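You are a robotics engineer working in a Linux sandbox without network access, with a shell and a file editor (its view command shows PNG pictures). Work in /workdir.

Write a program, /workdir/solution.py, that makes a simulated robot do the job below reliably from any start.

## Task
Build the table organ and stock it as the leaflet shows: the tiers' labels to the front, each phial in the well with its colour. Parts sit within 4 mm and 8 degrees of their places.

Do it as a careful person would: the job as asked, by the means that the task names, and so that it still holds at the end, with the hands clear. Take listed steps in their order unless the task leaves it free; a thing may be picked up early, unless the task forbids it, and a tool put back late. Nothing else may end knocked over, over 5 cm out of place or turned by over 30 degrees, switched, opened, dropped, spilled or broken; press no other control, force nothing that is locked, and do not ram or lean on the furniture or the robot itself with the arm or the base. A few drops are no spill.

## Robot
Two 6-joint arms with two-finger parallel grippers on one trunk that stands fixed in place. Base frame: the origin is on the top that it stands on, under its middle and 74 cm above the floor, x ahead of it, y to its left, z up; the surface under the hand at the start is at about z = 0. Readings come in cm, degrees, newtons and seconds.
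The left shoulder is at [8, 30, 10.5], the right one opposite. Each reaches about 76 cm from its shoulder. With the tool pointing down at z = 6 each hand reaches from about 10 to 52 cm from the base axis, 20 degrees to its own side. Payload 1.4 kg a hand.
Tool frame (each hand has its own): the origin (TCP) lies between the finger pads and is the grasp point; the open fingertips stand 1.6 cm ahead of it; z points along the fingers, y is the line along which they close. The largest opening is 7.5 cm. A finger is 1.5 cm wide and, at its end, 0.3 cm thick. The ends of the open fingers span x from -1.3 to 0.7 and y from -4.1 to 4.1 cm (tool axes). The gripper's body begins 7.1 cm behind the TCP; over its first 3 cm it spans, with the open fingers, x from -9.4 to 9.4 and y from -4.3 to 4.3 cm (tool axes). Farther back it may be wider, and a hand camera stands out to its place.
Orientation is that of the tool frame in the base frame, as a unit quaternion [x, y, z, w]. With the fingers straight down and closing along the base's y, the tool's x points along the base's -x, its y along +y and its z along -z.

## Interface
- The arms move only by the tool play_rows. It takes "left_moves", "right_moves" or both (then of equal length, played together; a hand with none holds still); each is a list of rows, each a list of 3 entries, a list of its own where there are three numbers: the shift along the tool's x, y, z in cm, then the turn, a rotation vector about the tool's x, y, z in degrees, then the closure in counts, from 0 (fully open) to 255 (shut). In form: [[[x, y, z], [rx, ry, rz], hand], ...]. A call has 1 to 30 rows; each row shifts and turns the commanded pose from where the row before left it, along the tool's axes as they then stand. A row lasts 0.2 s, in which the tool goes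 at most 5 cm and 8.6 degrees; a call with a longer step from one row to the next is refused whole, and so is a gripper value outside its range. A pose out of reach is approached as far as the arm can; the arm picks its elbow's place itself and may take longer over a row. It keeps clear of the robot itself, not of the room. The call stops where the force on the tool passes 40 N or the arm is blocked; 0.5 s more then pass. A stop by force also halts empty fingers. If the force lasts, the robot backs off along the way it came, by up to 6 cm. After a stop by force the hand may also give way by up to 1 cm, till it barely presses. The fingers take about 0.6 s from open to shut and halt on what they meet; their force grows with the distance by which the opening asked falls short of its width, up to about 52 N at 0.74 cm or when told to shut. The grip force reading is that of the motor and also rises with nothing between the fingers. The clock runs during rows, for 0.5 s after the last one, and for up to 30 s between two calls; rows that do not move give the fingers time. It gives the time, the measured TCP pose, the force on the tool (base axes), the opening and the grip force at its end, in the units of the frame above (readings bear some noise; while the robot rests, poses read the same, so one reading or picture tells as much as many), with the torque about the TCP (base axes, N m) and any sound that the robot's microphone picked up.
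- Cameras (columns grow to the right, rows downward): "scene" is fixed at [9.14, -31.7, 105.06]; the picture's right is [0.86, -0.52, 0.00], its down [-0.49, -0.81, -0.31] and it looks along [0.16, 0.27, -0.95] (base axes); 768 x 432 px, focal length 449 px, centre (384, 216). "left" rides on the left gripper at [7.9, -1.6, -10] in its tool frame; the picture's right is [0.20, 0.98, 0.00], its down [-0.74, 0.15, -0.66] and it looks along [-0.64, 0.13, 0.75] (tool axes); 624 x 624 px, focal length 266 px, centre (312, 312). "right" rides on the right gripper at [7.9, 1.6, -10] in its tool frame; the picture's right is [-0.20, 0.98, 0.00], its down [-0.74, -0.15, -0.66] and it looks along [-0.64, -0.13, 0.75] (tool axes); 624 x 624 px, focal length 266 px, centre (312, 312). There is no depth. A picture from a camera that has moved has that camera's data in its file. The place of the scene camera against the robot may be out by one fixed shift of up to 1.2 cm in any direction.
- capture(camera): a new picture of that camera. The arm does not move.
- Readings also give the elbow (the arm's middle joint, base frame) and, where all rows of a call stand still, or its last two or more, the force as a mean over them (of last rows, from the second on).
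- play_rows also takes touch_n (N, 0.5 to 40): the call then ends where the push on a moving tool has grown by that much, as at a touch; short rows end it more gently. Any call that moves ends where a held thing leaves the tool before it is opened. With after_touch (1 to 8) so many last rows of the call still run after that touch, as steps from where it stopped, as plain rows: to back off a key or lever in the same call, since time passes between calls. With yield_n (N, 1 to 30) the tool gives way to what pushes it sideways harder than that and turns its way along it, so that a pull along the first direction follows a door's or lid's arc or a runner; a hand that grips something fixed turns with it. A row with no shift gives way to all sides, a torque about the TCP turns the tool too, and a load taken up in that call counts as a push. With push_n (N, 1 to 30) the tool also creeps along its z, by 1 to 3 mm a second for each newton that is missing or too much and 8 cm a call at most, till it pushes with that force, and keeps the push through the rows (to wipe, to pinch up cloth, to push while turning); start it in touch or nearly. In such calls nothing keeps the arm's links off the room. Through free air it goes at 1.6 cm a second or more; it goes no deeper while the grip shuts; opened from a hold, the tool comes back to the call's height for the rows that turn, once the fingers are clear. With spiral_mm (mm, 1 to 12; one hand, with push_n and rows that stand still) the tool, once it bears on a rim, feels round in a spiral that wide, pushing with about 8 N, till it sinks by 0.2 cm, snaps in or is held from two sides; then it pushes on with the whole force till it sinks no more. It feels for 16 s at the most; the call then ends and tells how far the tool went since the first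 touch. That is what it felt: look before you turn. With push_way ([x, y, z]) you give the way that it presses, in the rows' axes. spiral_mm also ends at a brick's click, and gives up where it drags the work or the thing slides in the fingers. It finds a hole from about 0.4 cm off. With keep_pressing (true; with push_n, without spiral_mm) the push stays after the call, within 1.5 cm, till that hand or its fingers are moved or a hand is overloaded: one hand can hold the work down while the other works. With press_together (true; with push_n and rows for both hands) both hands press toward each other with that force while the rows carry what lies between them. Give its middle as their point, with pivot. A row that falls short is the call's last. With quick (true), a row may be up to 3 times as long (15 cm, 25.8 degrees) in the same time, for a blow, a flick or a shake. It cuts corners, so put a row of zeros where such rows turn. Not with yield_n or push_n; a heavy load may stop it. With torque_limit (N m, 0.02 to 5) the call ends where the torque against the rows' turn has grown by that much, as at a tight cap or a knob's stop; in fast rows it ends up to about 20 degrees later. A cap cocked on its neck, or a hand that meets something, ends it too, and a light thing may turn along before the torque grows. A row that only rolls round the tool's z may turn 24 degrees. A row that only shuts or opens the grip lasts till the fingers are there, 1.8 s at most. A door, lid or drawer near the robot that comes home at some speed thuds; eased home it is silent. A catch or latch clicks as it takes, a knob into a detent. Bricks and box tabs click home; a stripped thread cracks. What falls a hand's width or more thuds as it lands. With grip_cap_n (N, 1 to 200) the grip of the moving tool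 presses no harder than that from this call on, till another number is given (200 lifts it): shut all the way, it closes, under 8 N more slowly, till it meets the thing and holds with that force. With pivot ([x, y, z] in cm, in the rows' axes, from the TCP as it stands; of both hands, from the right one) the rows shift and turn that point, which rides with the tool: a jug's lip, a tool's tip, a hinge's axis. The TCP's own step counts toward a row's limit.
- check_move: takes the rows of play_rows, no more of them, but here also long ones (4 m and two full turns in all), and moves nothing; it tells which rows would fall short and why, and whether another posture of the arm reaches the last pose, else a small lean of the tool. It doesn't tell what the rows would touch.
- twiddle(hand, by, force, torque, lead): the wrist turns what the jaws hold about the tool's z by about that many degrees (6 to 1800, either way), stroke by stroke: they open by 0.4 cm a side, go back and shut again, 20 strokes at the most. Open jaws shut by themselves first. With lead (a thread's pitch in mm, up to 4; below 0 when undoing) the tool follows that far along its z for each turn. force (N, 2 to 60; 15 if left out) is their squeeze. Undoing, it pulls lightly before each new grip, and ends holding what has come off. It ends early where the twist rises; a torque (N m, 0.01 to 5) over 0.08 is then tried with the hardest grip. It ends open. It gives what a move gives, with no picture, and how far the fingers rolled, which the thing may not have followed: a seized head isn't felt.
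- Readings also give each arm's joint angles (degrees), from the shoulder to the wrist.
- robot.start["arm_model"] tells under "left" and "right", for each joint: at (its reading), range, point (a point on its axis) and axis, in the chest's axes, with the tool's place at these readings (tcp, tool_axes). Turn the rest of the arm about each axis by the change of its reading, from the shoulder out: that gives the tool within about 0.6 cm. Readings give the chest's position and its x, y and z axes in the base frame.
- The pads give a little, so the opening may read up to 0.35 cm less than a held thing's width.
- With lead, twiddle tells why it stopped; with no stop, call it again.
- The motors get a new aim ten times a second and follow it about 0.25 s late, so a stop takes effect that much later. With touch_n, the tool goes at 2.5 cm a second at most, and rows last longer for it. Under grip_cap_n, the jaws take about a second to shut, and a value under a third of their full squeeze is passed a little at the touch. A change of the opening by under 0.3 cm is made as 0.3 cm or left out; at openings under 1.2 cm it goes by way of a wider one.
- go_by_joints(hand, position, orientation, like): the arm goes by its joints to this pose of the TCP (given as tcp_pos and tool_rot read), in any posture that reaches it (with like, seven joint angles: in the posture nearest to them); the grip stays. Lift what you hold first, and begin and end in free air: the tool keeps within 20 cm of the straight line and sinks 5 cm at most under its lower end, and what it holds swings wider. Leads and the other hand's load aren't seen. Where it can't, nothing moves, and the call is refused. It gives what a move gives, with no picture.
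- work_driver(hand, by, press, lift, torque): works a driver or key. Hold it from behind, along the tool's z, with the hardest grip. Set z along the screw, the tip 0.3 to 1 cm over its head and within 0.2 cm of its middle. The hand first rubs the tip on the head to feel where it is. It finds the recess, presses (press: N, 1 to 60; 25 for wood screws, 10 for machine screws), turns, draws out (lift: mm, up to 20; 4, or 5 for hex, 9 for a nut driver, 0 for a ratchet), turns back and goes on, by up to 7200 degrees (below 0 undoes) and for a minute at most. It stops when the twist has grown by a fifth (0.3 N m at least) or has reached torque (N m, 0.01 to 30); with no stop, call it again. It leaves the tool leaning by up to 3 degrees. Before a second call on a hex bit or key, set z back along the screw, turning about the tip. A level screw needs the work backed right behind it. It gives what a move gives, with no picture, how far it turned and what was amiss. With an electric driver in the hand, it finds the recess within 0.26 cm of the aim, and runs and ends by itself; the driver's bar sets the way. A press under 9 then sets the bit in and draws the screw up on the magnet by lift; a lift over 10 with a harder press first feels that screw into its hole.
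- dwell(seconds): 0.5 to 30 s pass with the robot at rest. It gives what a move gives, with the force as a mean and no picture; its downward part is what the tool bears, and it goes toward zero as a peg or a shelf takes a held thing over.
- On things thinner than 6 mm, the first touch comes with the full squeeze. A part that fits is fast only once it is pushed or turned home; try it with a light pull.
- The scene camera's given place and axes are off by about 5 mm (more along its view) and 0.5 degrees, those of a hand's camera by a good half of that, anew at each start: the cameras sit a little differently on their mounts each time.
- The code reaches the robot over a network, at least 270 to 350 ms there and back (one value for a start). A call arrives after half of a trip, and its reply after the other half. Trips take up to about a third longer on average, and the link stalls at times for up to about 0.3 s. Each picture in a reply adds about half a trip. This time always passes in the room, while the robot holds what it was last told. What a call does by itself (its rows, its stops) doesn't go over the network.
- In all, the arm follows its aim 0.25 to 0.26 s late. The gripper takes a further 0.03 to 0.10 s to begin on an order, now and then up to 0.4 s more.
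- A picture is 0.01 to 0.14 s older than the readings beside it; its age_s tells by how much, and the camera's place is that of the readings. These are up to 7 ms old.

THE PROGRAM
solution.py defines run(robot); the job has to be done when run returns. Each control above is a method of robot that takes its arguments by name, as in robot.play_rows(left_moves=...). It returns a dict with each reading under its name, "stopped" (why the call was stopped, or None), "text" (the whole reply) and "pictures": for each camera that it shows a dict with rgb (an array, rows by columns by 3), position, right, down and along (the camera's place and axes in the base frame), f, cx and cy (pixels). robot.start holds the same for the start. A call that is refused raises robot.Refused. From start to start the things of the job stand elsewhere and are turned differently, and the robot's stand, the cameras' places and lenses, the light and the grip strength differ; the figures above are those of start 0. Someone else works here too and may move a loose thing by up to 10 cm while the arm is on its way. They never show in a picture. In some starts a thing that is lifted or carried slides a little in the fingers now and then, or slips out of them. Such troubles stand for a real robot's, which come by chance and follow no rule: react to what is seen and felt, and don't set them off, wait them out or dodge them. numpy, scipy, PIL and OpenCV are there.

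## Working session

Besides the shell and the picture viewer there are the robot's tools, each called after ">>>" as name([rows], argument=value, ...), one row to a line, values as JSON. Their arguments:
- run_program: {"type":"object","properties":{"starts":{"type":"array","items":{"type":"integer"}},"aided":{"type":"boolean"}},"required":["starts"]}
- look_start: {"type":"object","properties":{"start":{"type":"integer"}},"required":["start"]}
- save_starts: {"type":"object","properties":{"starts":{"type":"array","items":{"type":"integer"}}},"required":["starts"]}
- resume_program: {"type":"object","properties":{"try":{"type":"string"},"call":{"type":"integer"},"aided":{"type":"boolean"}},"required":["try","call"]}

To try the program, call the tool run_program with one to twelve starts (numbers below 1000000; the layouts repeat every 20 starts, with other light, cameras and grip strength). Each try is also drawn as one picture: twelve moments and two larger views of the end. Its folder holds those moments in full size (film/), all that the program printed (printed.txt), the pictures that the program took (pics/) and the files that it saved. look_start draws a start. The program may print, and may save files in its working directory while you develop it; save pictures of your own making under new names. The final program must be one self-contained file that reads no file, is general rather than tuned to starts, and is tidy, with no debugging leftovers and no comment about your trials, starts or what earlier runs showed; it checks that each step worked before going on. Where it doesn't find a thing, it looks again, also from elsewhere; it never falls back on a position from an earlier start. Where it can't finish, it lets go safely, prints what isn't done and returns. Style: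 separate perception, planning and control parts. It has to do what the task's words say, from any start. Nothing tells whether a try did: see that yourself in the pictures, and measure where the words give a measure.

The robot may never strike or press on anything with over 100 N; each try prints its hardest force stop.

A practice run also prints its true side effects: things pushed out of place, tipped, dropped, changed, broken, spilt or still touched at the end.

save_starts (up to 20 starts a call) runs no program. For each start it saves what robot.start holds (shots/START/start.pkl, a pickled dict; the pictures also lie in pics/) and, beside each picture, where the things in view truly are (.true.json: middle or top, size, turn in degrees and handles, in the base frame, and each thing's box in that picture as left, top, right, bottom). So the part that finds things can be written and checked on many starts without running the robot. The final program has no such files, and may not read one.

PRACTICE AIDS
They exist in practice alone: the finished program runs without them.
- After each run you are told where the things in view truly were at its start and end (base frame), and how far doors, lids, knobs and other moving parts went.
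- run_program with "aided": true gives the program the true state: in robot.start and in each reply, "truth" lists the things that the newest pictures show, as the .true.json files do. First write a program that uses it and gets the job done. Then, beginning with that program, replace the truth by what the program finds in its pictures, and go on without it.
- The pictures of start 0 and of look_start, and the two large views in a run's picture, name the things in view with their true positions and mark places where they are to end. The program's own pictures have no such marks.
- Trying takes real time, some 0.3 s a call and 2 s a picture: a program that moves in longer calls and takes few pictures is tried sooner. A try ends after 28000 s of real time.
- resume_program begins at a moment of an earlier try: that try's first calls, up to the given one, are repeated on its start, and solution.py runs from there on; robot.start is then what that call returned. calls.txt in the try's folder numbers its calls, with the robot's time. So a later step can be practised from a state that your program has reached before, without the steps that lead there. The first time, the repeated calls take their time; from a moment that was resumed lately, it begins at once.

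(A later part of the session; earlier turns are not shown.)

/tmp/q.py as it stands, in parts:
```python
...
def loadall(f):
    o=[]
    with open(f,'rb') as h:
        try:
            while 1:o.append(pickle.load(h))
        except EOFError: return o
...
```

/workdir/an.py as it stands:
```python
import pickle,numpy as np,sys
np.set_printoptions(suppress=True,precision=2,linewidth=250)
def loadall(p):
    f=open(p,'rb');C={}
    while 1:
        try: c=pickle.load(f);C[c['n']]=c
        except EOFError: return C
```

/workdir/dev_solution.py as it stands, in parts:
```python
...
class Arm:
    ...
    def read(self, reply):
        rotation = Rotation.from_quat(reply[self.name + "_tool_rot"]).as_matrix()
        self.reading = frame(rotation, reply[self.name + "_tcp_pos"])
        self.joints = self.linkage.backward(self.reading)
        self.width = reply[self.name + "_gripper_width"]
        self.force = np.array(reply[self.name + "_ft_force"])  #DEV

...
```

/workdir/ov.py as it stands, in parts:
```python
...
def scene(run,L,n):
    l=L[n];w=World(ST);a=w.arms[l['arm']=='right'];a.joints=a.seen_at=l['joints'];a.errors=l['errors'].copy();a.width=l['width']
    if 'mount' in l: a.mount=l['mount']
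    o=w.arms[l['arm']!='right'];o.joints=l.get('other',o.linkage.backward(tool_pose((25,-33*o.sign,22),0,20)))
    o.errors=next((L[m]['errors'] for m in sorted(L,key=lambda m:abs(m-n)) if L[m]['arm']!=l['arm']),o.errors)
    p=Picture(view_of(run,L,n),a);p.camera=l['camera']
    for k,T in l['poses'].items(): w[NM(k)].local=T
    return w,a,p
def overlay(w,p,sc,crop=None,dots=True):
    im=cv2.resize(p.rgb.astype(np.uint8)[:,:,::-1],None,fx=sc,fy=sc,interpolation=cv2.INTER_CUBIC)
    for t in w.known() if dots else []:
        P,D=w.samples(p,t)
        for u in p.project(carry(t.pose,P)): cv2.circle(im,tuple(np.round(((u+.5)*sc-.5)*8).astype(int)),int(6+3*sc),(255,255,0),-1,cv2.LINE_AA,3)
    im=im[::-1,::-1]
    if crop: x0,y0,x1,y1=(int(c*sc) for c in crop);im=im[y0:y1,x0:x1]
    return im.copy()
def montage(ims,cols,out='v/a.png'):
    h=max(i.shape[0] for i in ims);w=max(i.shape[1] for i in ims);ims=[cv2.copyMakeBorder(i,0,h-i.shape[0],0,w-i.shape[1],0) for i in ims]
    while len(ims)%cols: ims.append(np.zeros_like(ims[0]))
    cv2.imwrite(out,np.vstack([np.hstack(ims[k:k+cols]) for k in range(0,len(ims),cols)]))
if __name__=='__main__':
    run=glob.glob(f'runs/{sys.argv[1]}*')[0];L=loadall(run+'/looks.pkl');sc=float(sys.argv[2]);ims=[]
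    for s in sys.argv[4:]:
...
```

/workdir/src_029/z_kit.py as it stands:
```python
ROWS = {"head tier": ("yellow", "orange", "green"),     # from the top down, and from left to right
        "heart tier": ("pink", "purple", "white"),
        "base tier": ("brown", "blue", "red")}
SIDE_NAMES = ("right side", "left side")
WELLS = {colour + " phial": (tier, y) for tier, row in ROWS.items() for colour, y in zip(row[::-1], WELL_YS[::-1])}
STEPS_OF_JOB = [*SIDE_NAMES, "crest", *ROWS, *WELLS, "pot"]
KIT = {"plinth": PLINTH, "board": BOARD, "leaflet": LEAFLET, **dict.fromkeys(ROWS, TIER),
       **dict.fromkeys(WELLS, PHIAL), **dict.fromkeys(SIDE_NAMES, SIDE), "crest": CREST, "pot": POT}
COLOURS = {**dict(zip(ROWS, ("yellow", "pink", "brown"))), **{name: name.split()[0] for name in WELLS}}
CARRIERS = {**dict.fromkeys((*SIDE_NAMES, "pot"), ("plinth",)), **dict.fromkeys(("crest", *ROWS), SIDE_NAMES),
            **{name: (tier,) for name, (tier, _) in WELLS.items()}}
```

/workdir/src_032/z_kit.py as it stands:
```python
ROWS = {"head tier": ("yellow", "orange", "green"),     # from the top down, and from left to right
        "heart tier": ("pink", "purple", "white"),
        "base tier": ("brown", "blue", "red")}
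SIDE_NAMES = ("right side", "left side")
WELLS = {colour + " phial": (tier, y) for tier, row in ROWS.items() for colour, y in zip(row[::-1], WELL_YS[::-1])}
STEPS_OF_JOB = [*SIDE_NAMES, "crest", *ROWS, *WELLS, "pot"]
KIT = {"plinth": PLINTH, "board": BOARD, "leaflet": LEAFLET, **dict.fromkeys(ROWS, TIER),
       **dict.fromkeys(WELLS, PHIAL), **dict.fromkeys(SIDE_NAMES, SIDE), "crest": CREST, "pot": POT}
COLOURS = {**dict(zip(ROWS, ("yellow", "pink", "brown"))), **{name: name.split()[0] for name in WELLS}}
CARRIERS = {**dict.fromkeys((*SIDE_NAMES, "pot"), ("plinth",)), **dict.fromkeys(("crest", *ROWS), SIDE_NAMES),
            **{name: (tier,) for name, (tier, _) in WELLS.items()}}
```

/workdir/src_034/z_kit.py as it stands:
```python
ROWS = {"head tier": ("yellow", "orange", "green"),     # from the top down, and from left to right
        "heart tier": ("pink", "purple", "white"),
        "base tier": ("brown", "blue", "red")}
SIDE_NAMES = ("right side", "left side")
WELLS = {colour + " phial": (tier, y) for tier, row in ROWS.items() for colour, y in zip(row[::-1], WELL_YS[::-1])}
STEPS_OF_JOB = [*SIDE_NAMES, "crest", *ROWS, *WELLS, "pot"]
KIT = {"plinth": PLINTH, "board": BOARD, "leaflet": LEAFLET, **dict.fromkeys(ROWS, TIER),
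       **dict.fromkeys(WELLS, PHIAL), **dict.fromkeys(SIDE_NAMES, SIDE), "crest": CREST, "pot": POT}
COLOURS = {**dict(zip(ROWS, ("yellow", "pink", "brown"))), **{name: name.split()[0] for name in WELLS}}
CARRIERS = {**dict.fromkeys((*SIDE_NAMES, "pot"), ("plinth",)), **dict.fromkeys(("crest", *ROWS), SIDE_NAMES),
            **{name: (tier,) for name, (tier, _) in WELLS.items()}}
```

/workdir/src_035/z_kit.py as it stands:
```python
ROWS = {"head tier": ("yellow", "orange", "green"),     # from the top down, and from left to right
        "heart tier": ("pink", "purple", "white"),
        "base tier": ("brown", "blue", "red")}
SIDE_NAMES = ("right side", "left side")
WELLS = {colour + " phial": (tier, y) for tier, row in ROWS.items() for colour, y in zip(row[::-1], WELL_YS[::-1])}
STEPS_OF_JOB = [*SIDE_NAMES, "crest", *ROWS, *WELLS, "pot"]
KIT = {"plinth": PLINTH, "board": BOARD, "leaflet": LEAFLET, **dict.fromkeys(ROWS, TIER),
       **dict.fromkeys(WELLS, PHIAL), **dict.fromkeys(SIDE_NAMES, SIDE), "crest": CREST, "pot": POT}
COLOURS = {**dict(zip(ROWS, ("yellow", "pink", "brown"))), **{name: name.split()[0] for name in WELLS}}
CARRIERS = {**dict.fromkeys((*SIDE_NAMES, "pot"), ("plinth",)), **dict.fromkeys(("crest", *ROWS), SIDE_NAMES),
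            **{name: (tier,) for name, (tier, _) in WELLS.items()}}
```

```bash
cd /workdir && export OMP_NUM_THREADS=1 && python - <<'E'
import sys;sys.argv=['x']
exec(open('ov.py').read().split("if __name__")[0])
ims=[]
for r in ('042_start1034','042_start1061','042_start1028','042_start1019','035_start157','035_start142','035_start151','035_start145','042_start1010'):
    run='runs/'+r;L=loadall(run+'/looks.pkl');w,a,p=scene(run,L,11);im=overlay(w,p,.8,(0,190,624,624));cv2.putText(im,r,(3,18),0,.7,(0,255,255),2);ims.append(im)
montage(ims,3)
E
```

```text
(no output)
```

View /workdir/v/a.png

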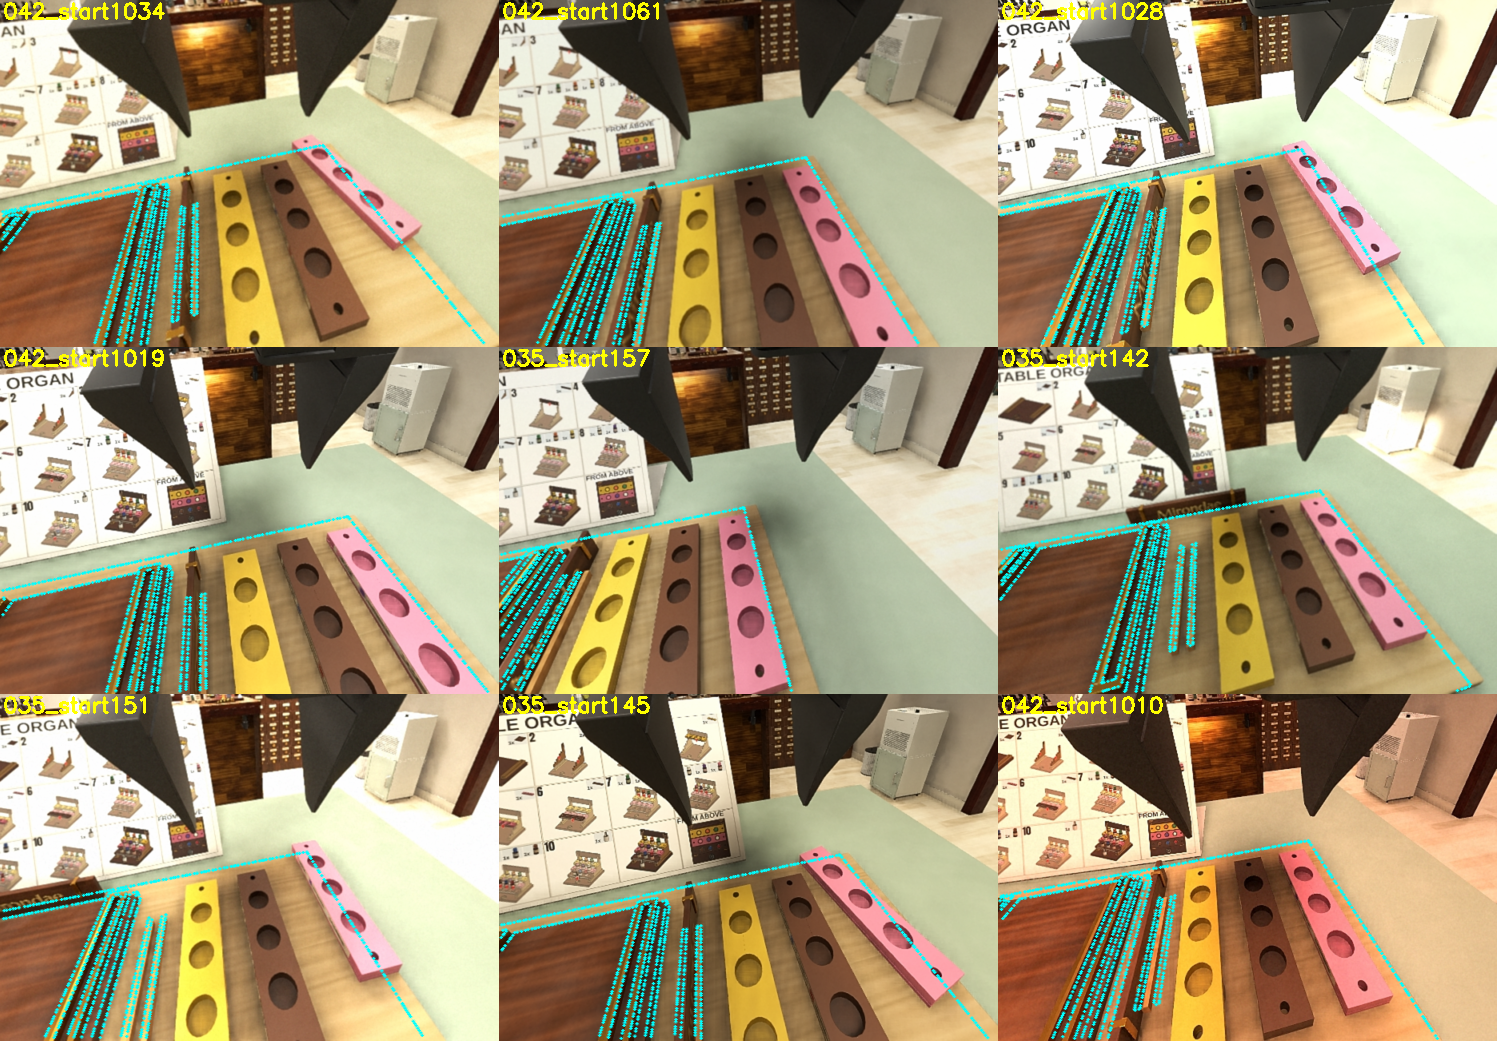

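```bash
cd /workdir && ls && wc -l src/*.py && cat build.sh
```

```text
G.json
an.py
ba.py
ba2.py
build.sh
cc.py
cl.py
cm.py
cs.py
d1.py
db.py
db2.py
dev_solution.py
ed.py
es.py
final_036.py
g1.py
g2.py
g3.py
geo.py
gp.py
hg.py
hg2.py
ke.py
ke2.py
lb.py
lf.py
lg.sh
lib0.py
m.py
mock.py
np1.py
np2.py
ov.py
peek.py
pics
pm.py
pm2.py
pq.py
pq2.py
ps.py
q.py
rc.py
rl.py
rs.py
runs
sb.py
sd.py
shots
sm.sh
so.py
solution.py
src
src_011
src_012
src_016
src_021
src_022
src_025
src_029
src_032
src_034
src_035
src_shove
start0
sun.py
sv.py
t1.py
ta.py
tab.py
tb.py
tf.py
tm.py
tp.py
tq.py
tr.py
ts.py
tt.py
v
vw.py
ways.py
wg.py
   106 src/a_geometry.py
   475 src/b_models.py
    96 src/c_world.py
   570 src/d_perception.py
   261 src/d_search.py
    40 src/dev_log.py
    11 src/dev_truth.py
   456 src/e_planning.py
   514 src/f_control.py
   139 src/g_job.py
    13 src/z_kit.py
  2681 total
#!/bin/bash
# build.sh [final | RUNPREFIX CALL]
cd /workdir/src
cat a_geometry.py b_models.py z_kit.py dev_log.py c_world.py d_perception.py $(ls d_search.py 2>/dev/null) e_planning.py f_control.py g_job.py > ../dev_solution.py
cd ..
if [ "$1" = final ]; then grep -v '#DEV' dev_solution.py > solution.py; else cp dev_solution.py solution.py; fi
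if [ -n "$2" ]; then python -c "
import glob;f=glob.glob('runs/$1*/state_$2.pkl')[0];open('solution.py','a').write('\nDEV_N=$2\nDEV_STATE='+repr(open(f,'rb').read())+'\n');print(f)"; fi
python -c "import solution"
```

```bash
cd /workdir && cat src/a_geometry.py src/b_models.py src/z_kit.py
```

```text
"""Builds the table organ and stocks it as the leaflet shows.

The hand cameras find the parts by their edges and colours. One Kalman filter tracks the
parts together with the errors of the two arms. A planner picks grips and paths that are
clear, and each part is seated by touch and looked at afterwards.
Lengths are in cm, poses are 4 x 4 matrices in the base frame.
"""
from collections import namedtuple
from contextlib import suppress
from functools import cached_property, lru_cache, partial
from itertools import product, zip_longest

import cv2
import numpy as np
from scipy.optimize import linear_sum_assignment
from scipy.spatial.transform import Rotation

RANDOM = np.random.default_rng(1)

# ======================================================================================
# Geometry
# ======================================================================================

X, Y, Z = 0, 1, 2
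POINT_DOWN = np.diag([-1.0, 1.0, -1.0, 1.0])


def shift(x=0.0, y=0.0, z=0.0):
    """Translation; like all helpers here, it takes arrays as well."""
    offset = np.stack(np.broadcast_arrays(x, y, z), -1)
    pose = np.tile(np.eye(4), offset.shape[:-1] + (1, 1))
    pose[..., :3, 3] = offset
    return pose


def turn(axis, degrees):
    angle = np.radians(degrees)
    i, j = (axis + 1) % 3, (axis + 2) % 3
    pose = np.tile(np.eye(4), np.shape(angle) + (1, 1))
    pose[..., i, i] = pose[..., j, j] = np.cos(angle)
    pose[..., j, i] = np.sin(angle)
    pose[..., i, j] = -np.sin(angle)
    return pose


def frame(rotation, position):
    pose = np.eye(4)
    pose[:3, :3] = Rotation.from_matrix(rotation).as_matrix()
    pose[:3, 3] = position
    return pose


def inverse(pose):
    back = pose.copy()
    back[..., :3, :3] = pose[..., :3, :3].swapaxes(-1, -2)
    back[..., :3, 3:] = -back[..., :3, :3] @ pose[..., :3, 3:]
    return back


def carry(pose, points):
    return points @ pose[..., :3, :3].swapaxes(-1, -2) + pose[..., None, :3, 3]


def nudge(pose, twist):
    """Shifts a pose and turns it about its own origin; the twist is in the outer axes."""
    twist = np.asarray(twist, float)
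    rotation = Rotation.from_rotvec(twist[..., 3:].reshape(-1, 3)).as_matrix()
    rotation = rotation.reshape(twist.shape[:-1] + (3, 3)) @ pose[..., :3, :3]
    moved = np.tile(np.eye(4), rotation.shape[:-2] + (1, 1))
    moved[..., :3, :3] = rotation
    moved[..., :3, 3] = pose[..., :3, 3] + twist[..., :3]
    return moved


def twist_between(start, end):
    rotation = end[..., :3, :3] @ start[..., :3, :3].swapaxes(-1, -2)
    angle = Rotation.from_matrix(rotation.reshape(-1, 3, 3)).as_rotvec()
    offset = end[..., :3, 3] - start[..., :3, 3]
    return np.concatenate([offset, angle.reshape(offset.shape)], -1)


def straight(start, end, step):
    """Poses along the straight way from start to end, at most so many cm and a few degrees apart."""
    twist = twist_between(start, end)
    count = 1 + int(max(length(twist[:3]) / step, length(twist[3:]) / min(step / 6, 0.07)))
    return nudge(start, np.arange(1, count + 1)[:, None] / count * twist)


def spread(cm, degrees):
    """Six standard deviations of a twist."""
    return np.r_[np.broadcast_to(cm, 3), np.radians(np.broadcast_to(degrees, 3))]


def length(vectors):
    return np.linalg.norm(vectors, axis=-1)


def unit(vectors):
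    return vectors / (length(vectors)[..., None] + 1e-12)


def tool_pose(point, heading, tilt):
    """The fingers point down at the point, leaning by tilt toward the heading."""
    return shift(*point) @ turn(Z, heading) @ turn(Y, -np.asarray(tilt)) @ POINT_DOWN


# ======================================================================================
# Models of the kit and of the robot
# ======================================================================================

# The tool's pose on the part, the part's width there, the opening to come in with, a cost,
# the way (tool axes) along which the open hand leaves, and whether it is steady enough for seating the part.
Grip = namedtuple("Grip", "pose width opening cost away steady", defaults=[(0, 0, -5.5), True])


STEP = 0.15     # between the samples on an edge

# Brightness, red over green and blue over green, all as logarithms.
PAINTS = {"wood": (4.75, 0.33, -0.48), "dark wood": (4.5, 0.35, -0.27), "black": (4.0, 0.17, -0.12),
          "white": (5.4, 0.07, -0.11), "yellow": (5.05, 0.17, -0.87), "orange": (4.95, 0.52, -0.6),
          "green": (4.7, -0.4, -0.54), "pink": (5.15, 0.44, 0.03), "purple": (4.85, 0.35, 0.4),
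          "brown": (4.6, 0.36, -0.3), "blue": (4.8, -0.22, 0.32), "red": (4.65, 0.9, -0.17)}


class Shape:
    """A part in its own frame: origin at the middle of its foot, front toward -x."""

    def __init__(self, name):
        self.name = name
        self.points = np.zeros((0, 3))      # samples on the edges
        self.tangents = np.zeros((0, 3))
        self.outlines = np.zeros((0, 4))    # samples on round sides: axis point, +-radius
        self.boxes = np.zeros((0, 2, 3))    # solids: low and high corner
        self.drums = np.zeros((0, 5))       # solids: x, y, radius, bottom, top
        self.spots = np.zeros((0, 3))       # points on the faces, with their paints
        self.paints = []
        self.grips = []
        self.twins = np.eye(4)[None]        # turns that leave the part as it was
        self.rests = [np.eye(4)]            # the ways it can lie on a level top, upright first
        self.stopovers = []                 # ways to set it down while it is being righted
        self.racks = []                     # where the board has a rack for it
        self.keys = np.zeros((1, 3))        # the points that have to meet its seat
        self.way_in = shift(z=[0.35, -0.5])  # poses from the rim of its seat; the first is in free air
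        self.ledge = 0                      # how far over its seat a wider piece of it has to pass the rim
        self.round = False
        self.delicate = False               # its seat gives way: no pushing, and the other hand watches
        self.squeeze = 200

    def add_edge(self, points, tangents):
        self.points = np.vstack([self.points, points])
        self.tangents = np.vstack([self.tangents, np.broadcast_to(tangents, points.shape)])

    def line(self, start, end):
        start, way = np.array(start, float), np.subtract(end, start)
        count = max(2, round(length(way) / STEP))
        self.add_edge(start + (np.arange(count)[:, None] + 0.5) / count * way, unit(way))

    def loop(self, corners):
        for start, end in zip(corners, corners[1:] + corners[:1]):
            self.line(start, end)

    def rectangle(self, xs, ys, z):
        self.loop([(xs[i], ys[j], z) for i, j in ((0, 0), (1, 0), (1, 1), (0, 1))])

    def circle(self, x, y, z, radius):
        angle = np.linspace(0, 2 * np.pi, round(2 * np.pi * radius / STEP), endpoint=False)
        out = np.c_[np.cos(angle), np.sin(angle), 0 * angle]
        self.add_edge([x, y, z] + radius * out, np.cross([0, 0, 1], out))

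    def box(self, xs, ys, zs):
        self.boxes = np.vstack([self.boxes, np.sort(np.transpose([xs, ys, zs]), 0)[None]])

    def block(self, xs, ys, zs):
        self.box(xs, ys, zs)
        for z in zs:
            self.rectangle(xs, ys, z)
        for x in xs:
            for y in ys:
                self.line((x, y, zs[0]), (x, y, zs[1]))

    def drum(self, x, y, radius, zs, outlined=False):
        self.drums = np.vstack([self.drums, (x, y, radius, *zs)])
        if outlined:
            heights = np.arange(zs[0] + STEP / 2, zs[1], STEP)
            self.outlines = np.vstack([self.outlines, [(x, y, z, way * radius)
                                                       for way in (-1, 1) for z in heights]])

    def paint(self, name, xs, ys, zs):
        spots = np.stack(np.meshgrid(xs, ys, zs), -1).reshape(-1, 3)
        self.spots = np.vstack([self.spots, spots])
        self.paints += [name] * len(spots)

    def paint_round(self, name, radius, zs):
        for angle in np.arange(12) * np.pi / 6:
            self.paint(name, radius * np.cos(angle), radius * np.sin(angle), zs)

    def finish(self, *lying, stopovers=()):
        reach = self.drums[:, 2:3]
        corners = np.vstack([self.boxes.reshape(-1, 3), self.points,
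                             np.c_[self.drums[:, :2] - reach, self.drums[:, 3]],
                             np.c_[self.drums[:, :2] + reach, self.drums[:, 4]]])
        limits = np.transpose([corners.min(0), corners.max(0)])
        self.corners = np.stack(np.meshgrid(*limits), -1).reshape(-1, 3)
        self.middle = limits.mean(1)
        self.radius = length(self.corners - self.middle).max()
        inner = RANDOM.uniform(*limits.T, (3000, 3))
        self.centre = np.average(inner, 0, (self.distance(inner) < 0) + 1e-9)
        self.core = inner[(self.distance(inner) < -0.3) & (inner[:, Z] > 1.5 * self.round)][:30]   # never in a well
        self.rests += [self.grounded(attitude) for attitude in lying]
        self.stopovers += [self.grounded(attitude) for attitude in stopovers]
        return self

    def grounded(self, poses):
        """The poses, raised or lowered till the part just touches z = 0."""
        return shift(z=-carry(poses, self.corners)[..., Z].min(-1)) @ poses

    def edges_from(self, eye):
        """Edge samples and their tangents, with the outlines as seen from the eye."""
        toward, radius = eye[:2] - self.outlines[:, :2], self.outlines[:, 3:]
        sine = np.minimum(abs(radius) / length(toward)[:, None], 1)
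        toward = unit(toward)
        rim = self.outlines[:, :3].copy()
        rim[:, :2] += abs(radius) * sine * toward
        rim[:, :2] += radius * np.sqrt(1 - sine ** 2) * toward[:, ::-1] * [1, -1]
        return (np.vstack([self.points, rim]),
                np.vstack([self.tangents, np.tile([0, 0, 1.0], (len(rim), 1))]))

    def hides(self, eye, points, skin=0.04):
        """Which of the points lie behind this part as seen from the eye."""
        ray = points - eye
        end = 1 - 0.1 / length(ray)[:, None]
        with np.errstate(all="ignore"):
            low = (self.boxes[:, 0] + skin - eye) / ray[:, None]
            high = (self.boxes[:, 1] - skin - eye) / ray[:, None]
            enter, leave = np.minimum(low, high).max(2), np.maximum(low, high).min(2)
            hidden = ((enter < leave) & (enter < end) & (leave > 0)).any(1)
            offset = eye[:2] - self.drums[:, :2]
            a, b = (ray[:, :2] ** 2).sum(1)[:, None], ray[:, :2] @ offset.T
            root = np.sqrt(b * b - a * ((offset ** 2).sum(1) - (self.drums[:, 2] - skin) ** 2))
            low = (self.drums[:, 3] + skin - eye[2]) / ray[:, 2:]
            high = (self.drums[:, 4] - skin - eye[2]) / ray[:, 2:]
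            enter = np.maximum((-b - root) / a, np.minimum(low, high))
            leave = np.minimum((-b + root) / a, np.maximum(low, high))
            return hidden | ((enter < leave) & (enter < end) & (leave > 0)).any(1)

    def distance(self, points):
        """Signed distance of the points from the solids."""
        x, y, z = np.ascontiguousarray(points.T)
        nearest = np.full(len(points), np.inf)
        outside = [[np.maximum(lo - v, v - hi) for v, lo, hi in zip((x, y, z), *box)]
                   for box in self.boxes]
        outside += [[np.hypot(x - cx, y - cy) - radius, np.maximum(bottom - z, z - top)]
                    for cx, cy, radius, bottom, top in self.drums]
        for parts in outside:
            away = np.sqrt(sum(np.maximum(part, 0) ** 2 for part in parts))
            nearest = np.minimum(nearest, away + np.minimum(np.maximum.reduce(parts), 0))
        return nearest

    @cached_property
    def hull(self):
        """Balls that stand for the part while it is carried."""
        axes = [np.linspace(lo, hi, int((hi - lo) / 1.5) + 2)
                for lo, hi in zip(self.corners.min(0), self.corners.max(0))]
        inner = np.stack(np.meshgrid(*axes), -1).reshape(-1, 3)
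        points = np.vstack([inner[self.distance(inner) < 0.05], self.points[::12]])
        return np.c_[points, np.zeros(len(points))]


BOARD_TOP = 1.2
PLINTH_TOP = 1.59
CHANNEL_X, CHANNEL_Y, CHANNEL_TOP = 2.0, 8.8, 2.76
RING_X, RING_TOP = -9.19, 2.39
STEPS = ((-8.48, 2.38), (-3.57, 4.96), (1.44, 7.57))     # front edge and height
PIN_XS, PIN_HEIGHT = (-6.2, -1.19, 3.82), 1.43
POST_X, POST_TOP, FORK_X, FORK_BOTTOM, SLOT = 6.34, 14.98, 7.41, 12.52, 0.87
COLLAR_BOTTOM = 1.42
TIER_TOP, WELL_FLOOR, WELL_YS = 1.67, 0.5, (5.0, 0.0, -5.0)
RACK_X, SIDE_RACK_YS, CREST_RACK_Y = 1.0, (14.5, 19.0), -14.5
LEAFLET_LEAN = 29.2
FOOT = 0.03     # a part's rounded bottom edge shows this far up


def board_shape():
    """The work board with its racks, in the frame of the plinth that stands on it."""
    shape = Shape("board")
    shape.rectangle((-12.48, 14.31), (-39.3, 40.9), FOOT)
    shape.box((-12.48, 14.31), (-39.3, 40.9), (-BOARD_TOP, 0))
    for y, gap in zip((*SIDE_RACK_YS, CREST_RACK_Y), (0.74, 0.74, 0.62)):
        for way in (-1, 1):
            ys = (y + way * gap, y + way * (gap + 0.51))
            shape.box((RACK_X - 6, RACK_X + 6), ys, (0, 1.2))
            shape.rectangle((RACK_X - 6, RACK_X + 6), ys, 1.2)
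    return shape.finish()


def plinth_shape():
    shape = Shape("plinth")
    shape.block((-11.43, 11.35), (-10.95, 10.95), (FOOT, PLINTH_TOP))
    ends, inner = (CHANNEL_X - 9.1, CHANNEL_X + 9.1), (CHANNEL_X - 8.54, CHANNEL_X + 8.54)
    for y in (-CHANNEL_Y, CHANNEL_Y):
        for z in (PLINTH_TOP, CHANNEL_TOP):
            shape.rectangle(ends, (y - 1.24, y + 1.24), z)
        for way in (-1, 1):
            shape.line((inner[0], y + way * 0.54, 2.58), (inner[1], y + way * 0.54, 2.58))
            shape.box(ends, (y + way * 0.54, y + way * 1.24), (PLINTH_TOP, 2.58))
            shape.box(ends, (y + way * 0.9, y + way * 1.24), (PLINTH_TOP, CHANNEL_TOP))
        for xs in zip(ends, inner):
            shape.line((xs[1], y - 0.54, 2.72), (xs[1], y + 0.54, 2.72))
            shape.box(xs, (y - 1.24, y + 1.24), (PLINTH_TOP, CHANNEL_TOP))
    for z, radius in ((RING_TOP, 1.56), (RING_TOP, 1.72), (PLINTH_TOP, 1.72)):
        shape.circle(RING_X, 0, z, radius)
    shape.drum(RING_X, 0, 1.71, (PLINTH_TOP, RING_TOP))
    shape.paint("dark wood", (-4, 0, 4, 8), (-5, 0, 5), PLINTH_TOP)
    shape.paint("dark wood", -9.3, (-9, -7, -4, 4, 7, 9), PLINTH_TOP)
    return shape.finish()


def leaflet_shape():
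    """The sheet lies in the y-z plane of this frame; its stand is behind it."""
    shape = Shape("leaflet")
    shape.loop([(0, -21.1, 0), (0, 21.1, 0), (0, 21.1, 30.15), (0, -21.1, 30.15)])
    for depth, bottom in ((1, 0), (4, 2), (9, 5), (14, 7.6)):
        shape.box((0, depth), (-21.1, 21.1), (bottom, 30.15 - 0.5 * bottom))
    shape.paint("white", -0.05, np.linspace(-19, 19, 9), (0.5, 29.7))
    shape.paint("white", -0.05, (-20.6, 20.6), np.linspace(3, 27, 6))
    shape.rests = [shift(z=0.2) @ turn(Y, LEAFLET_LEAN)]
    return shape.finish()


def side_shape():
    shape = Shape("side")
    fronts = [x for x, _ in STEPS] + [POST_X]
    slot = (FORK_X - SLOT / 2, FORK_X + SLOT / 2)
    profile = [(-8.48, FOOT)]
    for (x, z), back, pin in zip(STEPS, fronts[1:], PIN_XS):
        profile += [(x, z), (back, z)]
        shape.box((x, 8.48), (-0.485, 0.485), (0, z))
        shape.drum(pin, 0, 0.345, (z, z + 1.2), outlined=True)
        for height, radius in ((0, 0.345), (1.28, 0.345), (PIN_HEIGHT, 0.2)):
            shape.circle(pin, 0, z + height, radius)
        shape.paint("wood", (x + 1.2, x + 3.6), (-0.5, 0.5), (z - 0.7, z / 2 + 0.6))
        shape.paint("wood", (x + 0.8, x + 4), 0, z)
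        shape.paint("wood", x, 0, z - 0.6)
    profile += [(POST_X, POST_TOP), (slot[0], POST_TOP), (slot[0], FORK_BOTTOM),
                (slot[1], FORK_BOTTOM), (slot[1], POST_TOP), (8.48, POST_TOP), (8.48, FOOT)]
    for y in (-0.485, 0.485):
        shape.loop([(x, y, z) for x, z in profile])
    for x, z in profile:
        shape.line((x, -0.45, z), (x, 0.45, z))
    shape.box((POST_X, 8.48), (-0.485, 0.485), (0, FORK_BOTTOM))
    for xs in ((POST_X, slot[0]), (slot[1], 8.48)):
        shape.box(xs, (-0.485, 0.485), (0, POST_TOP))
    shape.paint("wood", FORK_X, (-0.5, 0.5), (3, 6, 9, 11.5))
    shape.paint("wood", POST_X, 0, (9.5, 12))
    shape.keys = np.array([(-8.5, 0, 0), (8.5, 0, 0)])
    shape.racks = [shift(RACK_X, y) @ turn(Z, way) for y in SIDE_RACK_YS for way in (0, 180)]
    # The channel's ends have no lead-in: the heel goes in first and slides back to the wall.
    x, z, pitch = np.transpose([(-0.35, 0.35, 3), (-0.35, -0.5, 3), (0.2, -0.5, 3), (0.2, -0.5, 0)])
    shape.way_in = shift(8.5 + x, 0, z) @ turn(Y, pitch) @ shift(-8.5)
    # By the top step; by the post from the front or from behind; across the post when it lies flat.
    for x, z, heading, cost in ((2.9, 5.7, 0, 0), (3.4, 6.1, 0, 0.3), (FORK_X, 11.8, 0, 4), (FORK_X, 11.8, 180, 4)):
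        for tilt in range(25 if z < 7 else 15, 61, 5):
            shape.grips.append(Grip(tool_pose((x, 0, z), heading, tilt), 0.94, 2.6, cost + abs(tilt - 35) / 20))
    for heading in (-90, 90):
        for tilt in (-45, -52, -60):
            tips = tool_pose((FORK_X, 0, 10.9), heading, tilt)
            shape.grips.append(Grip(tips @ shift(z=-1.75), 2.1, 3.8, 8, (0, 0, -3.5)))
    return shape.finish(turn(X, 90), turn(X, -90))


def crest_shape():
    shape = Shape("crest")
    shape.block((-0.363, 0.363), (-10.34, 10.34), (0.08, 4.35))
    for way in (-1, 1):
        shape.block((-0.67, 0.67), (way * 7.57, way * 8.12), (COLLAR_BOTTOM, 4.36))
    shape.paint("dark wood", (-0.38, 0.38), (-9.4, -6.8, 6.8, 9.4), (1.8, 3.2))
    shape.paint("dark wood", (-0.38, 0.38), (-4, 0, 4), 3.9)
    shape.paint("dark wood", 0, np.linspace(-6, 6, 5), 4.3)
    shape.twins = turn(Z, np.array([0, 180]))
    shape.racks = [shift(RACK_X, CREST_RACK_Y) @ turn(Z, 90)]
    shape.delicate = True
    # Leaning forward, it dips its front edge into the forks, bears on their front prongs and slides down them.
    lean, gap, dip = np.transpose([(25, 0.6, 0), (25, 0.3, 0.52), (25, -0.3, 0.52), (25, -1.3, 0.37),
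                                   (12, -1.3, 0.42), (8, -1.1, 0.8), (0, -0.3, 0.95)])
    shape.way_in = shift(-SLOT / 2) @ turn(Y, -lean) @ shift(gap + 0.363, 0, -dip)
    shape.ledge = POST_TOP - FORK_BOTTOM - COLLAR_BOTTOM
    shape.keys = np.array([(0, -CHANNEL_Y, 0), (0, CHANNEL_Y, 0)])
    for y, z, cost in ((0, 3.4, 0), (1.5, 3.3, 0.6), (-3, 3.3, 1.5)):
        for tilt in range(10, 61, 5):
            pose = tool_pose((0, y, z), 90, tilt)
            shape.grips.append(Grip(pose, 0.72, 2.6, cost + abs(tilt - 30) / 20, 3.4 * pose[Z, :3]))
    # By its top and bottom edges when it lies flat, as deep as there is room under it.
    for y, heading, tilt in product(range(-6, 7, 3), (-90, 90), (10, 25, 40)):
        for depth, cost in ((0.05, 13), (0.3, 8), (0.8, 6))[:3 if abs(y) < 6 else 1]:
            tips = shift(depth, y, 2.2) @ turn(Y, -90) @ tool_pose((0, 0, 0), heading, tilt)
            shape.grips.append(Grip(tips @ shift(z=-1.55), 4.3, 5.8, cost + abs(y) / 2, (0, 0, -3.5)))
    return shape.finish(turn(Y, 90))


def tier_shape():
    shape = Shape("tier")
    shape.block((-2.3, 2.3), (-10, 10), (FOOT, TIER_TOP))
    for y in (-CHANNEL_Y, CHANNEL_Y):
        shape.circle(0, y, TIER_TOP, 0.4)
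    for y in WELL_YS:
        shape.circle(0, y, TIER_TOP, 1.4)
    shape.paint("own", (-1.6, 0, 1.6), (-7.4, -2.5, 2.5, 7.4), TIER_TOP)
    shape.paint("own", (-1.5, 1.5), (-9.3, 9.3), (0, TIER_TOP))
    shape.paint("own", (-2.3, 2.3), (-9, 9), 0.8)
    shape.keys = np.array([(0, -CHANNEL_Y, 0), (0, CHANNEL_Y, 0)])
    # A finger in each of two wells; one in the middle well and one on the front; right across.
    for x, y, headings, width, opening, cost in (
            (0, -2.5, (0, 180), 2.1, 3.9, 0), (0, 2.5, (0, 180), 2.1, 3.9, 0),
            (-1.75, 0, (-90, 90), 0.8, 2.6, 1.5), (0, 0, (-90, 90), 4.55, 6.0, 0)):
        for heading in headings:
            for tilt in (10, 15, 20, 25, 30):
                tips = tool_pose((x, y, WELL_FLOOR + 0.42), heading, tilt)
                shape.grips.append(Grip(tips @ shift(0.05, 0, -1.55), width, opening,
                                        cost + abs(tilt - 20) / 15, (0, 0, -3.5)))
    # After a fall, from any face; with the slanting grips it is turned over by way of standing on its end.
    places = ((6.5, -30), (6.5, -22), (6.5, 30), (6.5, 38), (6.5, 45), (2.5, 20), (-2.5, 20), (-7, 20))
    for roll, way, (y, tilt) in product((0, 90, 180, 270), (-1, 1), places):
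        tips = shift(z=TIER_TOP / 2) @ turn(Y, roll) @ tool_pose((0, y * way, 0.1), -90 * way * np.sign(tilt), tilt)
        width = TIER_TOP if roll % 180 else 4.55
        shape.grips.append(Grip(tips @ shift(z=-1.55), width, width + 1.6, 8, steady=False))
    return shape.finish(turn(Y, 90), turn(Y, 180), turn(Y, 270), stopovers=[turn(X, 90), turn(X, -90)])


def round_grips(shape, heights, width):
    """Grips at each lean, from straight above to that for a piece that lies on its side."""
    shape.round, shape.squeeze = True, 35
    shape.twins = turn(Z, np.arange(0, 360, 10))
    for height, cost in heights:
        for tilt in [*range(15, 66, 5), *range(80, 131, 10), -60, -70, -80]:
            pose = tool_pose((0, 0, height), 0, tilt) @ shift(z=-0.4 if 0 < tilt < 55 else -0.75)
            shape.grips.append(Grip(pose, width, width + 1.55, cost + min(abs(tilt - 30), 40) / 20))


def phial_shape():
    shape = Shape("phial")
    shape.drum(0, 0, 1.35, (0.13, 3.61), outlined=True)
    shape.drum(0, 0, 1.05, (4.29, 5.92), outlined=True)
    shape.drum(0, 0, 1.05, (3.4, 4.5))
    for z, radius in ((0.13, 1.35), (1.27, 1.35), (4.29, 1.05), (5.92, 1.05)):
        shape.circle(0, 0, z, radius)
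    shape.paint("own", (-0.45, 0, 0.45), (-0.45, 0, 0.45), 5.95)
    shape.paint_round("own", 1.06, 5.1)
    shape.paint_round("black", 1.36, 0.65)
    round_grips(shape, ((2.9, 0), (3.2, 0.3)), 2.65)
    return shape.finish(turn(Y, 90), stopovers=[turn(Y, 90)])


def pot_shape():
    shape = Shape("pot")
    shape.drum(0, 0, 1.4, (0, 3.39), outlined=True)
    for z, radius in ((FOOT, 1.4), (3.39, 1.4), (3.39, 1.15)):
        shape.circle(0, 0, z, radius)
    shape.drum(0, 0, 0.6, (3.39, 6.1))
    shape.paint_round("white", 1.43, (0.9, 2.5))
    shape.paint_round("black", 0.88, 3.4)
    shape.paint_round("white", 0.58, (4.5, 5.5))
    shape.paint("white", (-0.2, 0.2), (-0.2, 0.2), 6.1)
    shape.paint("white", (-0.6, 0.6), (-0.6, 0.6), -0.01)
    round_grips(shape, ((2.4, 0), (2.7, 0.3)), 2.7)
    return shape.finish(turn(Y, 90), stopovers=[turn(Y, 90)])


BOARD, PLINTH, LEAFLET = board_shape(), plinth_shape(), leaflet_shape()
SIDE, CREST, TIER, PHIAL, POT = side_shape(), crest_shape(), tier_shape(), phial_shape(), pot_shape()

# Cuts through a finger: z, near and far x, thickness (tool axes).
FINGER = ((1.55, 0.8, -0.55, 0.3), (0.8, 0.8, -1.2, 0.33), (0, 0.8, -1.8, 0.42),
          (-0.7, 0.8, -2.35, 0.55), (-1.4, 0.8, -2.9, 0.7), (-2.5, 0.7, -3.8, 1.25),
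          (-3.8, 0.6, -5.5, 1.85), (-4.5, 0.6, -7.3, 2.2), (-5.1, 0.5, -9.3, 2.5), (-6.3, 0.5, -9.3, 2.5))


def hand_balls(opening, sign):
    """Balls (centre, radius) that stand for the hand; sign is -1 for the left one."""
    balls = []
    for z, near, far, thickness in FINGER:
        for x in np.linspace(near, far, round((near - far) / (1 - z / 6)) + 1):
            for y in (opening / 2, opening / 2 + thickness):
                balls += [(x, y, z, 0), (x, -y, z, 0)]
    for x in np.linspace(-8.7, -0.9, 6):
        balls += [(x, y, -7.3, 0.9) for y in np.linspace(-3.6, 3.6, 5)]
    balls += [(x, y, -9.4, 2.2) for x in (-7.6, -4.8, -2) for y in (-2.5, 0, 2.5)]
    balls += [(-4.4, 0, -17.5, 9), (8.73, 1.7 * sign, -11.2, 2.3)]
    balls += [(x, 0.2 * x * sign, -12, 1.3) for x in (2, 4, 6)]
    return np.array(balls)


def finger_outline(opening):
    """The edges of the open fingers that the hand's camera sees."""
    shape = Shape("fingers")
    near = ((0.81, 0.1, 1.55), (0.81, 0.65, -1.36), (0.51, 2.5, -5.14), (0.51, 2.5, -6.3))
    far = ((0.81, 0, 1.55), (-0.53, 0, 1.55), (-2.19, 0, -0.5), (-3.22, 0, -2.1), (-4.34, 0, -3.7))
    for way in (-1, 1):
        for chain in (near, far):
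            chain = (np.array(chain) + [0, opening / 2, 0]) * [1, way, 1]
            for start, end in zip(chain, chain[1:]):
                shape.line(start, end)
    return shape.finish()


def fixture_shape():
    """The camera pole between the arms, and the arms' feet."""
    shape = Shape("fixtures")
    shape.drum(2, 0, 5, (0, 60))
    for y in (-30, 30):
        shape.drum(6, y, 6, (0, 15))
    return shape.finish()


def hand_shape(sway):
    """The other hand, with room for it to sway."""
    shape = Shape("hand")
    shape.box((-10, 1), (-6.5, 6.5), (-7, 1.6))
    shape.box((-14 - sway, 11 + sway), (-6 - sway, 6 + sway), (-27, -7 + sway))
    return shape.finish()


FIXTURES, IDLE_HAND, BUSY_HAND = fixture_shape(), hand_shape(0), hand_shape(2.5)


class Linkage:
    """One arm's kinematics. The left arm (sign -1) is the mirror image of the right one."""

    UPPER, FORE, BEND, WRIST = 26.4, 25.22, -13.76, 7.4
    SHOULDER, HAND = np.array([2.0, 10.5]), np.array([4.4, 0.0, 16.65])
    LOW = np.array([-110, -80, 28, -87, 12, -117])
    HIGH = np.array([110, 110, 160, 87, 168, 117])

    def __init__(self, sign):
        self.sign = sign
        self.foot = np.array([6.0, -30.0 * sign, 0.0])

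    def links(self, joints):
        """Shoulder, elbow, pitch joint and wrist as (reach, height), and the last link's angle."""
        angles = np.cumsum(joints[..., 1:4], -1) + [0, self.BEND, 0]
        steps = np.stack([np.sin(np.radians(angles)), np.cos(np.radians(angles))], -1)
        steps = steps * [[self.UPPER], [self.FORE], [self.WRIST]]
        steps = np.concatenate([0 * steps[..., :1, :] + self.SHOULDER, steps], -2)
        return np.cumsum(steps, -2), angles[..., 2]

    def forward(self, joints):
        points, pitch = self.links(joints)
        return (shift(*self.foot) @ turn(Z, self.sign * joints[..., 0])
                @ shift(points[..., 3, 0], 0, points[..., 3, 1]) @ turn(Y, pitch)
                @ turn(X, self.sign * (joints[..., 4] - 90))
                @ turn(Z, self.sign * joints[..., 5]) @ shift(*self.HAND))

    def backward(self, tool):
        """Joint angles for a tool pose; out of reach, the elbow comes out below its range."""
        wrist = tool[..., :3, 3] - tool[..., :3, :3] @ self.HAND - self.foot
        swing = np.degrees(np.arctan2(wrist[..., Y], wrist[..., X]))
        axes = turn(Z, -swing) @ tool
        pitch = np.arctan2(axes[..., 0, 2], axes[..., 2, 2]) % (2 * np.pi)
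        yaw = -np.degrees(np.arcsin(np.clip(axes[..., 1, 2], -1, 1)))
        roll = np.degrees(np.arctan2(axes[..., 1, 0], axes[..., 1, 1]))
        out = length(wrist[..., :2]) - self.WRIST * np.sin(pitch) - self.SHOULDER[0]
        up = wrist[..., Z] - self.WRIST * np.cos(pitch) - self.SHOULDER[1]
        cosine = (out ** 2 + up ** 2 - self.UPPER ** 2 - self.FORE ** 2) / (2 * self.UPPER * self.FORE)
        fold = np.arccos(np.clip(cosine, -1, 1))
        lean = np.degrees(np.arctan2(out, up) - np.arctan2(
            self.FORE * np.sin(fold), self.UPPER + self.FORE * np.cos(fold)))
        elbow = np.degrees(fold) - self.BEND
        return np.stack([self.sign * swing, lean, elbow, np.degrees(pitch) - lean - elbow,
                         90 + self.sign * yaw, self.sign * roll], -1)

    def margin(self, joints):
        """Degrees left to the nearest end of a joint's useful range, or till the wrist is over the foot."""
        reach = self.links(joints)[0][..., 3, 0]
        return np.minimum(np.minimum(joints - self.LOW, self.HIGH - joints).min(-1), 2 * (reach - 5))

    def gravity_levers(self, joints):
        """How far the hand's weight sinks per turn of each joint, in units of 30 cm a radian."""
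        probes = joints[..., None, :] + np.vstack([np.zeros(6), np.eye(6)])
        height = (self.forward(probes) @ [-4, 0, -11, 1])[..., Z]
        return np.degrees(height[..., :1] - height[..., 1:]) / 30


ROWS = {"head tier": ("yellow", "orange", "green"),     # from the top down, and from left to right
        "heart tier": ("pink", "purple", "white"),
        "base tier": ("brown", "blue", "red")}
SIDE_NAMES = ("right side", "left side")
WELLS = {colour + " phial": (tier, y) for tier, row in ROWS.items() for colour, y in zip(row[::-1], WELL_YS[::-1])}
STEPS_OF_JOB = [*SIDE_NAMES, "crest", *ROWS, *WELLS, "pot"]
KIT = {"plinth": PLINTH, "board": BOARD, "leaflet": LEAFLET, **dict.fromkeys(ROWS, TIER),
       **dict.fromkeys(WELLS, PHIAL), **dict.fromkeys(SIDE_NAMES, SIDE), "crest": CREST, "pot": POT}
COLOURS = {**dict(zip(ROWS, ("yellow", "pink", "brown"))), **{name: name.split()[0] for name in WELLS}}
CARRIERS = {**dict.fromkeys((*SIDE_NAMES, "pot"), ("plinth",)), **dict.fromkeys(("crest", *ROWS), SIDE_NAMES),
            **{name: (tier,) for name, (tier, _) in WELLS.items()}}
```

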